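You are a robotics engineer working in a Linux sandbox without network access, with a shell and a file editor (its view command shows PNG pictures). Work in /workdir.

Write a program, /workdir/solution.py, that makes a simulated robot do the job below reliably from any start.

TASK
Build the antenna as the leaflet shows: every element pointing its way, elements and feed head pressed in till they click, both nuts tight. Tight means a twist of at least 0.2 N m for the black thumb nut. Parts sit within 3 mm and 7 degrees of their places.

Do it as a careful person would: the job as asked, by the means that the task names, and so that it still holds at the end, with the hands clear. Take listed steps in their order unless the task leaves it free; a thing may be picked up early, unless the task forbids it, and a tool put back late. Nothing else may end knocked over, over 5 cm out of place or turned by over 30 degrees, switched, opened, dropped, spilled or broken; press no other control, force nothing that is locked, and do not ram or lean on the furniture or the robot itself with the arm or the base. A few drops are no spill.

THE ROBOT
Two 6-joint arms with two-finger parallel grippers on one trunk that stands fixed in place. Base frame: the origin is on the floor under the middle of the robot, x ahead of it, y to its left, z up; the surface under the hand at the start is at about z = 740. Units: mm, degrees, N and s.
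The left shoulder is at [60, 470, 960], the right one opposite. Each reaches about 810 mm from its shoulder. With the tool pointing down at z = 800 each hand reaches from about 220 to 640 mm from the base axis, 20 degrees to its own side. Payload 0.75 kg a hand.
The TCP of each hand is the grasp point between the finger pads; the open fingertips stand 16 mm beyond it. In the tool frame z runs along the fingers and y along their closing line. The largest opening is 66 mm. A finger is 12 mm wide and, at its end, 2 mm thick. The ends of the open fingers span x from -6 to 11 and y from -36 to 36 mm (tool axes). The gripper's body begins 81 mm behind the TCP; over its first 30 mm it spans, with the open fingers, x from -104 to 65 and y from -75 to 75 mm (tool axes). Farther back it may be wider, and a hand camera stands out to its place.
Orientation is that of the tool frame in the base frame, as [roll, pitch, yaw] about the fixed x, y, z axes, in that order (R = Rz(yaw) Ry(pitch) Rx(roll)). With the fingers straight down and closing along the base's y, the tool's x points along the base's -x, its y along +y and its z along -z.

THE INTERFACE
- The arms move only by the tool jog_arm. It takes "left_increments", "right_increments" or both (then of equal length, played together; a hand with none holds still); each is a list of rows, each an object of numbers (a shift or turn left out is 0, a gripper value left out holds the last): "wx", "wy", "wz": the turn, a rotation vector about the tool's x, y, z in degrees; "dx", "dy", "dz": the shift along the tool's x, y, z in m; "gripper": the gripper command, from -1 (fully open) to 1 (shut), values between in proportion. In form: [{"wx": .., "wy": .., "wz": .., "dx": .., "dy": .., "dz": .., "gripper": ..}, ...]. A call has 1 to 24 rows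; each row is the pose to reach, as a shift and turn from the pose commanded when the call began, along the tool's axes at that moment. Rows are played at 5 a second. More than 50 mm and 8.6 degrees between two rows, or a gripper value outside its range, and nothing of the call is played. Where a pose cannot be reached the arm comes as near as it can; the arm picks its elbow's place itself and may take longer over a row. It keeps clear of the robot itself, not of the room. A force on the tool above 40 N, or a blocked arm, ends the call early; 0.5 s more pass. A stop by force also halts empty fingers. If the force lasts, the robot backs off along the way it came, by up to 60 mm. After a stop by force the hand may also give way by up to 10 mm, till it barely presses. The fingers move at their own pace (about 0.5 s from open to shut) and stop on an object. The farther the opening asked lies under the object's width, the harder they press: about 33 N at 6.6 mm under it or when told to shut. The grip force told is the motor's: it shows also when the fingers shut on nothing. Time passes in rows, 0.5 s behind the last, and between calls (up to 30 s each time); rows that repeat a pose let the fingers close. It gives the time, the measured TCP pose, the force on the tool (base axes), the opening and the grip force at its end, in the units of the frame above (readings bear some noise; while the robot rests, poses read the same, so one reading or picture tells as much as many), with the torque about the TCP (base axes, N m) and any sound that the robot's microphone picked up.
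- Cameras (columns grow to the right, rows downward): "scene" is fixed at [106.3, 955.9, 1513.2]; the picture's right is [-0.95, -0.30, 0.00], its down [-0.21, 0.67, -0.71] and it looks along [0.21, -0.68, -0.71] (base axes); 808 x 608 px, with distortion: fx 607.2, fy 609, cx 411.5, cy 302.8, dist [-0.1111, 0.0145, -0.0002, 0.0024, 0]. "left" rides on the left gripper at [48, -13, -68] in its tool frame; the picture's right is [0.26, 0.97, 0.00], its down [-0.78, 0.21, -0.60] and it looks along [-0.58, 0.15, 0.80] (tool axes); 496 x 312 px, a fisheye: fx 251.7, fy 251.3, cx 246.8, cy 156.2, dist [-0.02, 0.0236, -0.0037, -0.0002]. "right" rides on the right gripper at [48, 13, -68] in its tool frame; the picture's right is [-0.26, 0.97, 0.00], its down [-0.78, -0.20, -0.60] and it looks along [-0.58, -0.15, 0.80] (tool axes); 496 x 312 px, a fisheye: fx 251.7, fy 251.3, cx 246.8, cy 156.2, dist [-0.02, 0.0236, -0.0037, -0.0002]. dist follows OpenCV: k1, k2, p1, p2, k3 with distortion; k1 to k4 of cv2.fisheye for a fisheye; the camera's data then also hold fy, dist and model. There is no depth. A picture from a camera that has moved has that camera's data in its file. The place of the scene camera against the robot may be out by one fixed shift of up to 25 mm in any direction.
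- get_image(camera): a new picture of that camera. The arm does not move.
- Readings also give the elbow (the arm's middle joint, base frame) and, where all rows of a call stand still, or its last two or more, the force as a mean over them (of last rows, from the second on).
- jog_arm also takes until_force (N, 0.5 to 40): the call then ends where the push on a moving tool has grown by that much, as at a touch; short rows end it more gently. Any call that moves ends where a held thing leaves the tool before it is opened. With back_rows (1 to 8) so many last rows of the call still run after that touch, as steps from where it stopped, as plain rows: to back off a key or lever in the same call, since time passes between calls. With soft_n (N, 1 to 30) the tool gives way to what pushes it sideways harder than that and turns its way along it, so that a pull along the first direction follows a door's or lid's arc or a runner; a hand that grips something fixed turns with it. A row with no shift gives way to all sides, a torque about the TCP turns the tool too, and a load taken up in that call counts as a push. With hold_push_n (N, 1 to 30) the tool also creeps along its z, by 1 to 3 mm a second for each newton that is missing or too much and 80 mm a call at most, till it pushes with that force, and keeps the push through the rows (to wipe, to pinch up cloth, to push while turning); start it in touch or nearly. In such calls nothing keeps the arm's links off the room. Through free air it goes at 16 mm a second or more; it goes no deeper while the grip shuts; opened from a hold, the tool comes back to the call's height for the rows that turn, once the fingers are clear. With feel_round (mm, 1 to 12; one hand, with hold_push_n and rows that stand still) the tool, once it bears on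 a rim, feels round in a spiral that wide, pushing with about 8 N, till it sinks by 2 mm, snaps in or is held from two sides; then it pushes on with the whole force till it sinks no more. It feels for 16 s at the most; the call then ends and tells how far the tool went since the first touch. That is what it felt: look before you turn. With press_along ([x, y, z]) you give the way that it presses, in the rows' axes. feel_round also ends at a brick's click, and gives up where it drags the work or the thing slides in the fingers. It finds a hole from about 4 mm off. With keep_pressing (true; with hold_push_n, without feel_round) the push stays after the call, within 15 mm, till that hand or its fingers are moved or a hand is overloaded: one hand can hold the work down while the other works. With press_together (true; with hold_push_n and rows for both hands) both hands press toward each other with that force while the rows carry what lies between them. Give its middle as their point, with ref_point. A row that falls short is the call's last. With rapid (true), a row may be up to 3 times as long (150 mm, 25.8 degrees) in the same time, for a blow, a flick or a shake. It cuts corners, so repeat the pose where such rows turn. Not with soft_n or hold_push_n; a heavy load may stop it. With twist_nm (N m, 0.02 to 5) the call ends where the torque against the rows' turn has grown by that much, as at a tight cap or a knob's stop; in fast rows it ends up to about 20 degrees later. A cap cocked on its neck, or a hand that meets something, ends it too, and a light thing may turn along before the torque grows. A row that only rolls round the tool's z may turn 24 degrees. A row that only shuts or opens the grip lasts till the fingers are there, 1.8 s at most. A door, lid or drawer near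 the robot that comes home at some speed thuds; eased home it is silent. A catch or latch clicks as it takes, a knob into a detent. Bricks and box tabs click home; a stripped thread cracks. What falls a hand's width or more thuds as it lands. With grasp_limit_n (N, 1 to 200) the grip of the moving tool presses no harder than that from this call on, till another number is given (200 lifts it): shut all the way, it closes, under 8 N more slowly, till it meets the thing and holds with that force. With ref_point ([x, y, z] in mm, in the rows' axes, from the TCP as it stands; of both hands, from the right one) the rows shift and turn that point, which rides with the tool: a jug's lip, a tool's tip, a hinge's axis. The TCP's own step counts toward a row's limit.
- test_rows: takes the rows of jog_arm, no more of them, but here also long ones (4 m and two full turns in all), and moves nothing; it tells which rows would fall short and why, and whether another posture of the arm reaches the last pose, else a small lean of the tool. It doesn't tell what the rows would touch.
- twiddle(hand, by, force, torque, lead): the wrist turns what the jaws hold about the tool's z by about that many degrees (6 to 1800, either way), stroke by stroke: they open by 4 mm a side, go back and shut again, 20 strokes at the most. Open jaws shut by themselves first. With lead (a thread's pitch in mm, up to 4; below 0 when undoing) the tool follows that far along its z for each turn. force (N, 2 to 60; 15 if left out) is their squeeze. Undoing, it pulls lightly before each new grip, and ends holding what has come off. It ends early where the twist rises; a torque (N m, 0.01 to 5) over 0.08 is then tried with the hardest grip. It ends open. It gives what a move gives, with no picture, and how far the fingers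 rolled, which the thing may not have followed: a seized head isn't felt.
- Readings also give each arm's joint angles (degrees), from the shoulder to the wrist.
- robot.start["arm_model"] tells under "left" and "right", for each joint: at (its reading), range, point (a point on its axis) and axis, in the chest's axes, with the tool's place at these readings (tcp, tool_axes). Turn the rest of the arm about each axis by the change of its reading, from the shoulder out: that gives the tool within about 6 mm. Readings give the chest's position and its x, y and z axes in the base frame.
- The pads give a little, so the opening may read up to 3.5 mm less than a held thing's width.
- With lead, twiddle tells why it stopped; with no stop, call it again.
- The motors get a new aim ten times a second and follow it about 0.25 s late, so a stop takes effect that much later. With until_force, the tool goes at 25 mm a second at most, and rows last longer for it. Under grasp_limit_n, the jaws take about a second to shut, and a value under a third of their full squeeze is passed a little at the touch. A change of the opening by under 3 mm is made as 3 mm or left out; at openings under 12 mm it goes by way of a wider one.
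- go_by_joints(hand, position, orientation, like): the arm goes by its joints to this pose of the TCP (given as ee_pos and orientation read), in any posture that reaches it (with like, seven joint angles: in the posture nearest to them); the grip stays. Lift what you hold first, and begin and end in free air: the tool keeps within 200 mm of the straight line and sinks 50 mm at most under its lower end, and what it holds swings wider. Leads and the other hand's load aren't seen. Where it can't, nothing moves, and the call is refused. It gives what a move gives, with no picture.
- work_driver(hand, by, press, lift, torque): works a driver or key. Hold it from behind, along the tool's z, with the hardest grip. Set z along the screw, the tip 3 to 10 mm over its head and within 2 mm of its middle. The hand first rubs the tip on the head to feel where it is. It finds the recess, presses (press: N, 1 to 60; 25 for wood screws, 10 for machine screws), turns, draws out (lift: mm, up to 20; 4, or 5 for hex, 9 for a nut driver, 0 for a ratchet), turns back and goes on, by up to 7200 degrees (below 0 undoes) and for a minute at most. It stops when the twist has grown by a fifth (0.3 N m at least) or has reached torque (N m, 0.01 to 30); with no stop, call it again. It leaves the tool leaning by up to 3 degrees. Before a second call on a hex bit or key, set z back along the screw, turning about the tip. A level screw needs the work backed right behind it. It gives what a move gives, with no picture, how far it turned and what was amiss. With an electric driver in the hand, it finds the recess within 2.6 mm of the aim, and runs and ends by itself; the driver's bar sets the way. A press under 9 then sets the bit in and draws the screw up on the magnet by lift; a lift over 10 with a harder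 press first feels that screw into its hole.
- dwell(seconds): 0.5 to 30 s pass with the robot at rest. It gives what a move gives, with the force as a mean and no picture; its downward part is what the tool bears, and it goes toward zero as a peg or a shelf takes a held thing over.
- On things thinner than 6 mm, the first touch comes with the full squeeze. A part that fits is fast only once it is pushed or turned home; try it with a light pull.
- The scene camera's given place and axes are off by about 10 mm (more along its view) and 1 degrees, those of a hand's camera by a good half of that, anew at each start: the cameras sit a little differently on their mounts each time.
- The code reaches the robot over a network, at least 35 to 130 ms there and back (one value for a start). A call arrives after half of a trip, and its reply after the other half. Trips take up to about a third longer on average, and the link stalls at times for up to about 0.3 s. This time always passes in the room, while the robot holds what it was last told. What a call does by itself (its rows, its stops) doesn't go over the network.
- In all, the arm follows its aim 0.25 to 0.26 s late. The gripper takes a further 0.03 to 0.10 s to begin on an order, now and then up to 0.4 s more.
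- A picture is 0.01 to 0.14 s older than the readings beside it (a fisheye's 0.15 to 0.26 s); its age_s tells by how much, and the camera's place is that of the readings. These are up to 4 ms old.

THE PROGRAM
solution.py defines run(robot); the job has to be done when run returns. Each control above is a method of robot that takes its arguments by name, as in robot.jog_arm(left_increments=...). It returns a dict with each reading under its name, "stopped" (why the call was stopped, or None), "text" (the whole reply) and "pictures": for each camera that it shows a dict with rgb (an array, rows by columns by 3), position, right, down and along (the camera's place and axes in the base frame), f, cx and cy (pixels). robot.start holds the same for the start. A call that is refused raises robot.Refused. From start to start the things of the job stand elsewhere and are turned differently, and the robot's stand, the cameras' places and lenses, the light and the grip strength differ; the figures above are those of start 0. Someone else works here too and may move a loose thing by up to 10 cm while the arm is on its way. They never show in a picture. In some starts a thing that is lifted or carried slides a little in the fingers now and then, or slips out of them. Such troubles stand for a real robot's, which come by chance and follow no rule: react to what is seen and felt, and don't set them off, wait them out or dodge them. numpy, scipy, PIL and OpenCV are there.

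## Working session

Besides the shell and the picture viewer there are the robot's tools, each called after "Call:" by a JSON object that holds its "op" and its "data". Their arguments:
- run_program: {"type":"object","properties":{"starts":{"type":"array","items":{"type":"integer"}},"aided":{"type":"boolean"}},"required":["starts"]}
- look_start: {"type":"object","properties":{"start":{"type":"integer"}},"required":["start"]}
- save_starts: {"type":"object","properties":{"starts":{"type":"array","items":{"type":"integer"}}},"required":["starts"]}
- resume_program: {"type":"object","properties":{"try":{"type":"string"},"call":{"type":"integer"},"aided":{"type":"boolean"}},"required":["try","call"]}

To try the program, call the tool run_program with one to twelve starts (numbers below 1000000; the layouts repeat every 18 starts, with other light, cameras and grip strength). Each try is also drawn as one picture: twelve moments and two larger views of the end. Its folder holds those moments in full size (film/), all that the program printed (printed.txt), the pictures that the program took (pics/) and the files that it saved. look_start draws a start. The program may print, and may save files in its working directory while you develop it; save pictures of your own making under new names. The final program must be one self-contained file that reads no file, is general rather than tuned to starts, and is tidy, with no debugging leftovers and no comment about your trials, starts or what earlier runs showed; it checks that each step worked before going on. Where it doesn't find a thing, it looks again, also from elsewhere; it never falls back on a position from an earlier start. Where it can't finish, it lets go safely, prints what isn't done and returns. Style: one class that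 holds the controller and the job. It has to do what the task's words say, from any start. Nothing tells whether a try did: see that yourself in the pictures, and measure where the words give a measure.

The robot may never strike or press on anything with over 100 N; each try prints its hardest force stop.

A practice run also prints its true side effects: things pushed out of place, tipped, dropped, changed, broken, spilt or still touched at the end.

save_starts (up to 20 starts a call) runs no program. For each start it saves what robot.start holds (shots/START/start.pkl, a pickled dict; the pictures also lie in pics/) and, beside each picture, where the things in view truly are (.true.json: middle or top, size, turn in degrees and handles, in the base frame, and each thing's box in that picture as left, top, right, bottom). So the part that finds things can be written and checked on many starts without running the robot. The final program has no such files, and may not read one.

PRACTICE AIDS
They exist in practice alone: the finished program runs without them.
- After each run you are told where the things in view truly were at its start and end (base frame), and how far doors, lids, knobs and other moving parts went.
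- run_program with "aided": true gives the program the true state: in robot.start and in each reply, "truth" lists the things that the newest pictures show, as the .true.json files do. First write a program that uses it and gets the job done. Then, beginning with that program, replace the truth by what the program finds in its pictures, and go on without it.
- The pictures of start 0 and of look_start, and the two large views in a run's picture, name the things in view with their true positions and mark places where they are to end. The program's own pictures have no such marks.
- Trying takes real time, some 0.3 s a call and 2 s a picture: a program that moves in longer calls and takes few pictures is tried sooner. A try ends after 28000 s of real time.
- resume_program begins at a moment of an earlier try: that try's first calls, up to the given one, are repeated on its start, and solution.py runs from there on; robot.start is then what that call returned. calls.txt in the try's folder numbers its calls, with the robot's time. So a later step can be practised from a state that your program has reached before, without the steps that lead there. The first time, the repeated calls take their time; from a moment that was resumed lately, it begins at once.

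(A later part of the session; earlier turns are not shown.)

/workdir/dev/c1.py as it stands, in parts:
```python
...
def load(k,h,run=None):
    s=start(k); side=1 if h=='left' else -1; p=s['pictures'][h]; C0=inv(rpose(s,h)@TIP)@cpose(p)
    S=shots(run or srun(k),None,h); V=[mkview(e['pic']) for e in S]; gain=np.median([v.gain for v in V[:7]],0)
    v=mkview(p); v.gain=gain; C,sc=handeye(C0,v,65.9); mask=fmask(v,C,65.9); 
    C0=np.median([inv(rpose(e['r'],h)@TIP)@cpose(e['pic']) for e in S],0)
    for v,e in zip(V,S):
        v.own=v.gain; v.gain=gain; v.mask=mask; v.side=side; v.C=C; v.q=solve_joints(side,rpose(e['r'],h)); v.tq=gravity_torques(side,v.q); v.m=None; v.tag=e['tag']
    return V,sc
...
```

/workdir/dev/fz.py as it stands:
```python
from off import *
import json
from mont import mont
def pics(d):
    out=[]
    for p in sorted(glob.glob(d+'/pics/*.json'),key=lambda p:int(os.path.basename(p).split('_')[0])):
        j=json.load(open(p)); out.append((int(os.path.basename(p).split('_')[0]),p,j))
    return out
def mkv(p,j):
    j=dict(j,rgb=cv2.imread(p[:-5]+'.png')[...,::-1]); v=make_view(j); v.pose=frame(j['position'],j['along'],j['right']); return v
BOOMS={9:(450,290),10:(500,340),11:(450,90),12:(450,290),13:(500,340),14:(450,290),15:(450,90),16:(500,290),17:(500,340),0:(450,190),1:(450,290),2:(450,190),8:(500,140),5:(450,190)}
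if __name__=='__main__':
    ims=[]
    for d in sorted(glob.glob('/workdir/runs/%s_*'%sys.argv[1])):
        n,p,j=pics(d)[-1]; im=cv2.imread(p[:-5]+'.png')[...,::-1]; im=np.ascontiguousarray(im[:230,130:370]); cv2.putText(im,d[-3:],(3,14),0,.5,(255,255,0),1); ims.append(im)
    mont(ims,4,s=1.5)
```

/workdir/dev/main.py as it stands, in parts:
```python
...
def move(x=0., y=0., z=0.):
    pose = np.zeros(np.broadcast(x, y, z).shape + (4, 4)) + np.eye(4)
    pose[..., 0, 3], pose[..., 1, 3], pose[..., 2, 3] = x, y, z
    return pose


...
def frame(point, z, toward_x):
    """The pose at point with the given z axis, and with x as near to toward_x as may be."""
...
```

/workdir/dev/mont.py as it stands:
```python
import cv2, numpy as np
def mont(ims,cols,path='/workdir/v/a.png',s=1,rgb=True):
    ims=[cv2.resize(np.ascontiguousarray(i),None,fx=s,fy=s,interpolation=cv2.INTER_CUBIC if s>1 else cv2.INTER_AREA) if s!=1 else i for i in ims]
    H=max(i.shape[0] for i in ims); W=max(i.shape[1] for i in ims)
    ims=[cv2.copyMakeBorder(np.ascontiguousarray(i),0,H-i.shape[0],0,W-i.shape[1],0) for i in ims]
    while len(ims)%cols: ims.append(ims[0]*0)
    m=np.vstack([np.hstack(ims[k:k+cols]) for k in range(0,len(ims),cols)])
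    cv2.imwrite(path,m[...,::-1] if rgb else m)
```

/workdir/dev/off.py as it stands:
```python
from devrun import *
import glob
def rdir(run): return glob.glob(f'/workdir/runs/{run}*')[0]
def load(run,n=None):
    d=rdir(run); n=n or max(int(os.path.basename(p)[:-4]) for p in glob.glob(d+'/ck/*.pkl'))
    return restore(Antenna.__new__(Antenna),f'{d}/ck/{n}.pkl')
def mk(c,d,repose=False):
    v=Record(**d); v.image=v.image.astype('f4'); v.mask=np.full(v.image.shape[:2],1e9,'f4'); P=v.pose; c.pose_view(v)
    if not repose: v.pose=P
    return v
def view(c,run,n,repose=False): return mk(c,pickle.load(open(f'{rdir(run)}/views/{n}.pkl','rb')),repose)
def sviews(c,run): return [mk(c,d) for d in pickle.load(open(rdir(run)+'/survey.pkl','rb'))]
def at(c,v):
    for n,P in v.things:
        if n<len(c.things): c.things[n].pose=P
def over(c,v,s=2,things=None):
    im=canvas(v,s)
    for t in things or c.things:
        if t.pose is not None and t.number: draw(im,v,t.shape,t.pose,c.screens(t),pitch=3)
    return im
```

```bash
cd /workdir; cat > dev/probe_press.py <<'EOF'
import json, sys
import numpy as np
from scipy.spatial.transform import Rotation
sys.path.insert(0, '/workdir/dev')
import probe_truth
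from main import frame, inv, move


def tool(reply):
    pose = move(*reply['left_ee_pos'])
    pose[:3, :3] = Rotation.from_euler('xyz', reply['left_orientation'], degrees=True).as_matrix()
    return pose


def run(robot):
    reply = robot.dwell(seconds=.6)
    now = robot.get_image(camera='left')['pictures']['left']
    then = json.load(open('/workdir/runs/066_start186/pics/1458_left.json'))
    cam = lambda p: frame(p['position'], p['along'], p['right'])
    goal = cam(then) @ inv(cam(now)) @ tool(reply)

    def by(shift, rows=4, **more):
        step = tool(reply)[:3, :3].T @ shift / 1000
        return robot.jog_arm(left_increments=[dict(zip(('dx', 'dy', 'dz'), map(float, step * s)), gripper=1) for s in np.linspace(0, 1, rows + 1)[1:]], **more)

    def tell(tag):
        print(tag, reply['left_ee_pos'], reply['left_contact_force'], reply['stopped'], [l for l in reply['text'].split('\n') if 'heard' in l])
    reply = robot.go_by_joints(hand='left', position=(goal[:3, 3] + (0, 0, 60)).tolist(),
                               orientation=Rotation.from_matrix(goal[:3, :3]).as_euler('xyz', degrees=True).tolist())
    spot = (goal @ move(z=40))[:3, 3]
    for up in (25, 10, 3, 0):
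        reply = by(spot + (0, 0, up) - reply['left_ee_pos'])
    print(spot.round(1)); tell('above')
    for force in (8, 18, 28, 30):
        reply = by(np.zeros(3), 16, hold_push_n=force, press_along=(-tool(reply)[2, :3]).tolist()); tell(force)
    reply = by(np.array((0, 0, 70)), 12); tell('up')
    class Again:
        start = reply
        def __getattr__(self, name): return getattr(robot, name)
    probe_truth.run(Again())
EOF
cp dev/probe_press.py solution.py; python3 -m py_compile solution.py && echo ok
```

```text
ok
```

Call:
{"op": "resume_program", "data": {"try": "066_start186", "call": 1390, "aided": true}}

```text
start 186: the program ran to its end; ended at 2946 s after 46 calls; force stops 0; side effects: none; picture: runs/078_start186/film.png
truly, at the start (base frame, mm): upper boom middle [239.0, 223.0, 758.0], turned -86.0 degrees; red antenna element middle [363.0, 594.0, 747.0], turned 86.0 degrees; red antenna element middle [622.0, -69.0, 760.0], turned -90.0 degrees; orange antenna element middle [397.0, 205.0, 747.0], turned 92.0 degrees; orange antenna element middle [581.0, 185.0, 747.0], turned -59.0 degrees; yellow antenna element middle [562.0, 372.0, 747.0], turned 40.0 degrees; yellow antenna element middle [341.0, -144.0, 751.0], turned -78.0 degrees; green antenna element middle [335.0, 233.0, 747.0], turned -111.0 degrees; green antenna element middle [407.0, 81.0, 752.0], turned 133.0 degrees; blue antenna element middle [593.0, 492.0, 747.0], turned -95.0 degrees; blue antenna element middle [482.0, 101.0, 752.0], turned 0.0 degrees; purple antenna element middle [276.0, 620.0, 748.0], turned 97.0 degrees; purple antenna element middle [590.0, 30.0, 748.0], turned -113.0 degrees; brass spacer middle [324.0, 381.0,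 750.0], turned 89.0 degrees; white spacer middle [306.0, 446.0, 750.0], turned 37.0 degrees; black thumb nut middle [423.0, -97.0, 748.0], turned -23.0 degrees
truly, at the end (base frame, mm): upper boom middle [450.0, 190.0, 840.0], turned -90.0 degrees; red antenna element middle [520.0, 325.0, 812.0], turned -90.0 degrees; red antenna element middle [380.0, 326.0, 852.0], turned 89.0 degrees; orange antenna element middle [392.0, 268.0, 812.0], turned 90.0 degrees; orange antenna element middle [508.0, 268.0, 852.0], turned -90.0 degrees; yellow antenna element middle [498.0, 217.0, 812.0], turned -90.0 degrees; yellow antenna element middle [402.0, 217.0, 852.0], turned 90.0 degrees; green antenna element middle [489.0, 171.0, 852.0], turned -91.0 degrees; green antenna element middle [411.0, 171.0, 812.0], turned 90.0 degrees; blue antenna element middle [418.0, 129.0, 852.0], turned 90.0 degrees; blue antenna element middle [482.0, 129.0, 812.0], turned -90.0 degrees; purple antenna element middle [425.0, 89.0, 812.0], turned 90.0 degrees; element holder middle [445.0, 525.0, 751.0], turned -90.0 degrees; spacer board middle [255.0, 500.0, 750.0], turned -90.0 degrees; boom rest middle [239.0, 223.0, 744.0], turned -86.0 degrees
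[438.7   8.7 897.1]
above [439.1, 10.3, 897.1] [-0.8, 1.3, 1.5] None []
8 [442.0, 7.7, 886.5] [-2.5, 0.6, 9.9] None []
18 [446.2, 3.2, 884.7] [-2.2, 3.7, 18.7] None []
28 [450.2, 3.2, 883.6] [-6.7, 9.1, 29.4] None []
30 [450.7, 3.2, 883.3] [-7.9, 11.4, 34.0] None []
up [442.0, 7.5, 889.5] [-2.8, 5.5, -1.1] None []
0.25 ['brass spacer', [450.0, 364.0, 820.0], 91.0, 0, [810.0, 830.0]]
0.25 ['white spacer', [450.0, 52.0, 820.0], 53.0, 0, [810.0, 830.0]]
0.25 ['black thumb nut', [450.0, 364.0, 858.0], 122.0, 0, [850.0, 867.0]]
0.25 ['black thumb nut', [450.0, 52.0, 858.0], -62.0, 0, [850.0, 867.0]]
```

```bash
cd /workdir; cp cache/solution_066.py solution.py; cmp solution.py runs/066_start242/solution.py && echo "solution.py = tested version"; grep -n "^import\|^from\|^class\|print(" solution.py; grep -n -i "truth\|trial\|debug\|open(\|imwrite\|start [0-9]\|layout\|earlier run" solution.py
```

```text
solution.py = tested version
2:import functools
3:import itertools
4:import re
5:from types import SimpleNamespace as Record
7:import cv2
8:import numpy as np
9:from numpy.linalg import inv, norm
10:from scipy.ndimage import binary_fill_holes
11:from scipy.optimize import least_squares
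12:from scipy.spatial import ConvexHull
13:from scipy.spatial.transform import Rotation
1004:class Antenna:
2324:            print(trouble)
2354:        print('Not done: ' + ', '.join(undone) if undone else 'The antenna is built.')
```

```bash
cd /workdir/dev; export OMP_NUM_THREADS=1; cat > fz2.py <<'EOF'
from fz import *
ims=[]
for s,targets in ((185,[(450,364,858)]),(187,[(450,264,858)]),(191,[(450,264,858),(450,117,858),(450,29,858)]),(183,[(450,52,858)])):
    P=pics(f'/workdir/runs/066_start{s}')
    for t in targets:
        for n,p,j in P[::-1]:
            d=np.array(t)-j['position']; r=np.linalg.norm(d)
            x,y,z=(d@np.array(j[k]) for k in('right','down','along'))
            if 'scene' not in p and r<240 and z>0 and abs(x/z)<.7 and -.55<y/z<-.1:
                im=np.ascontiguousarray(cv2.imread(p[:-5]+'.png')[...,::-1]); cv2.putText(im,f'{s} pic {n} of {P[-1][0]}',(60,16),0,.55,(255,255,0),1); ims.append(im); break
mont(ims,3,s=1.15)
EOF
python3 fz2.py
```

```text
(no output)
```

View /workdir/v/a.png

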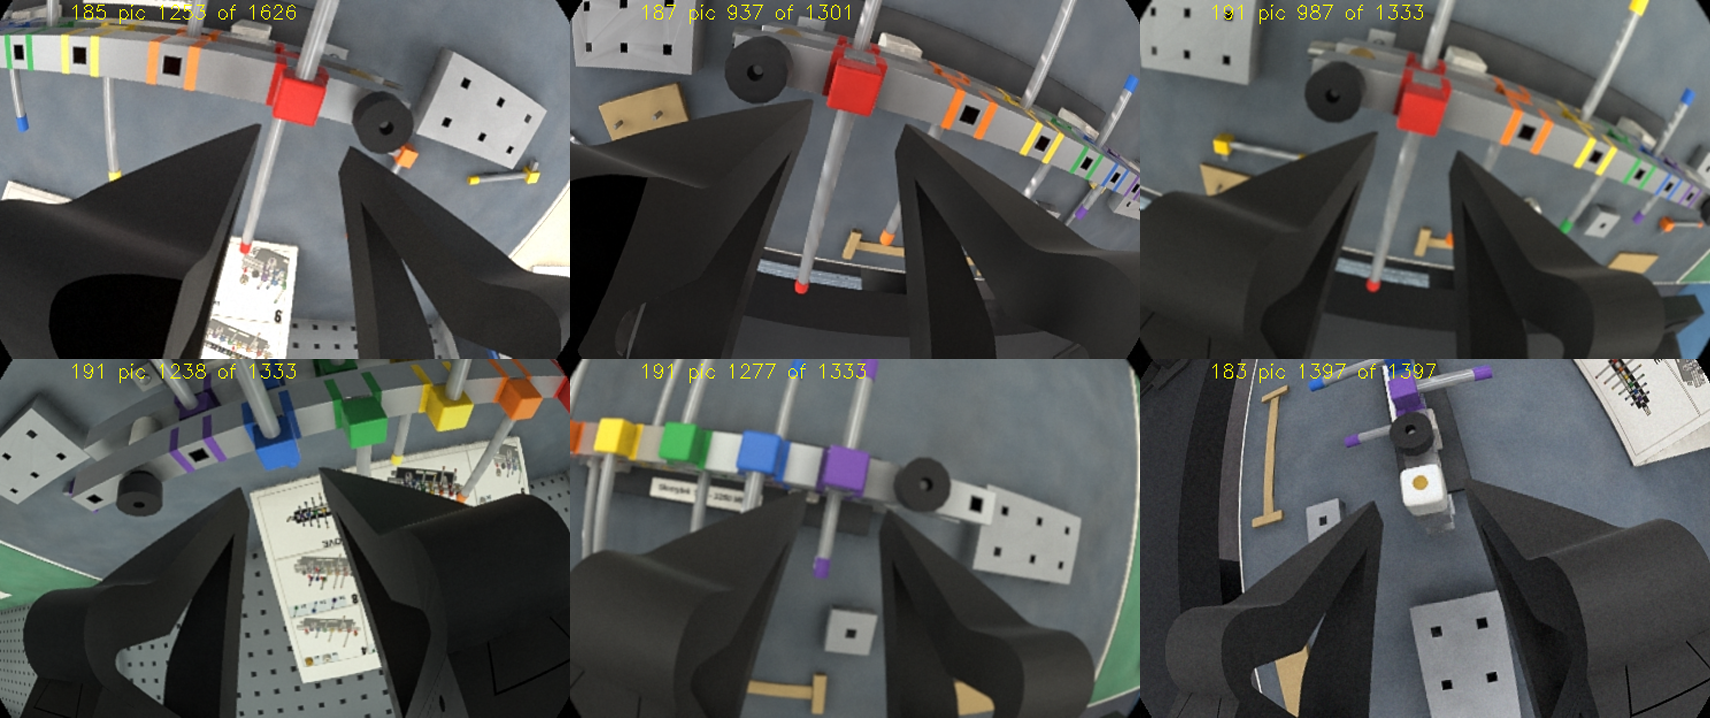

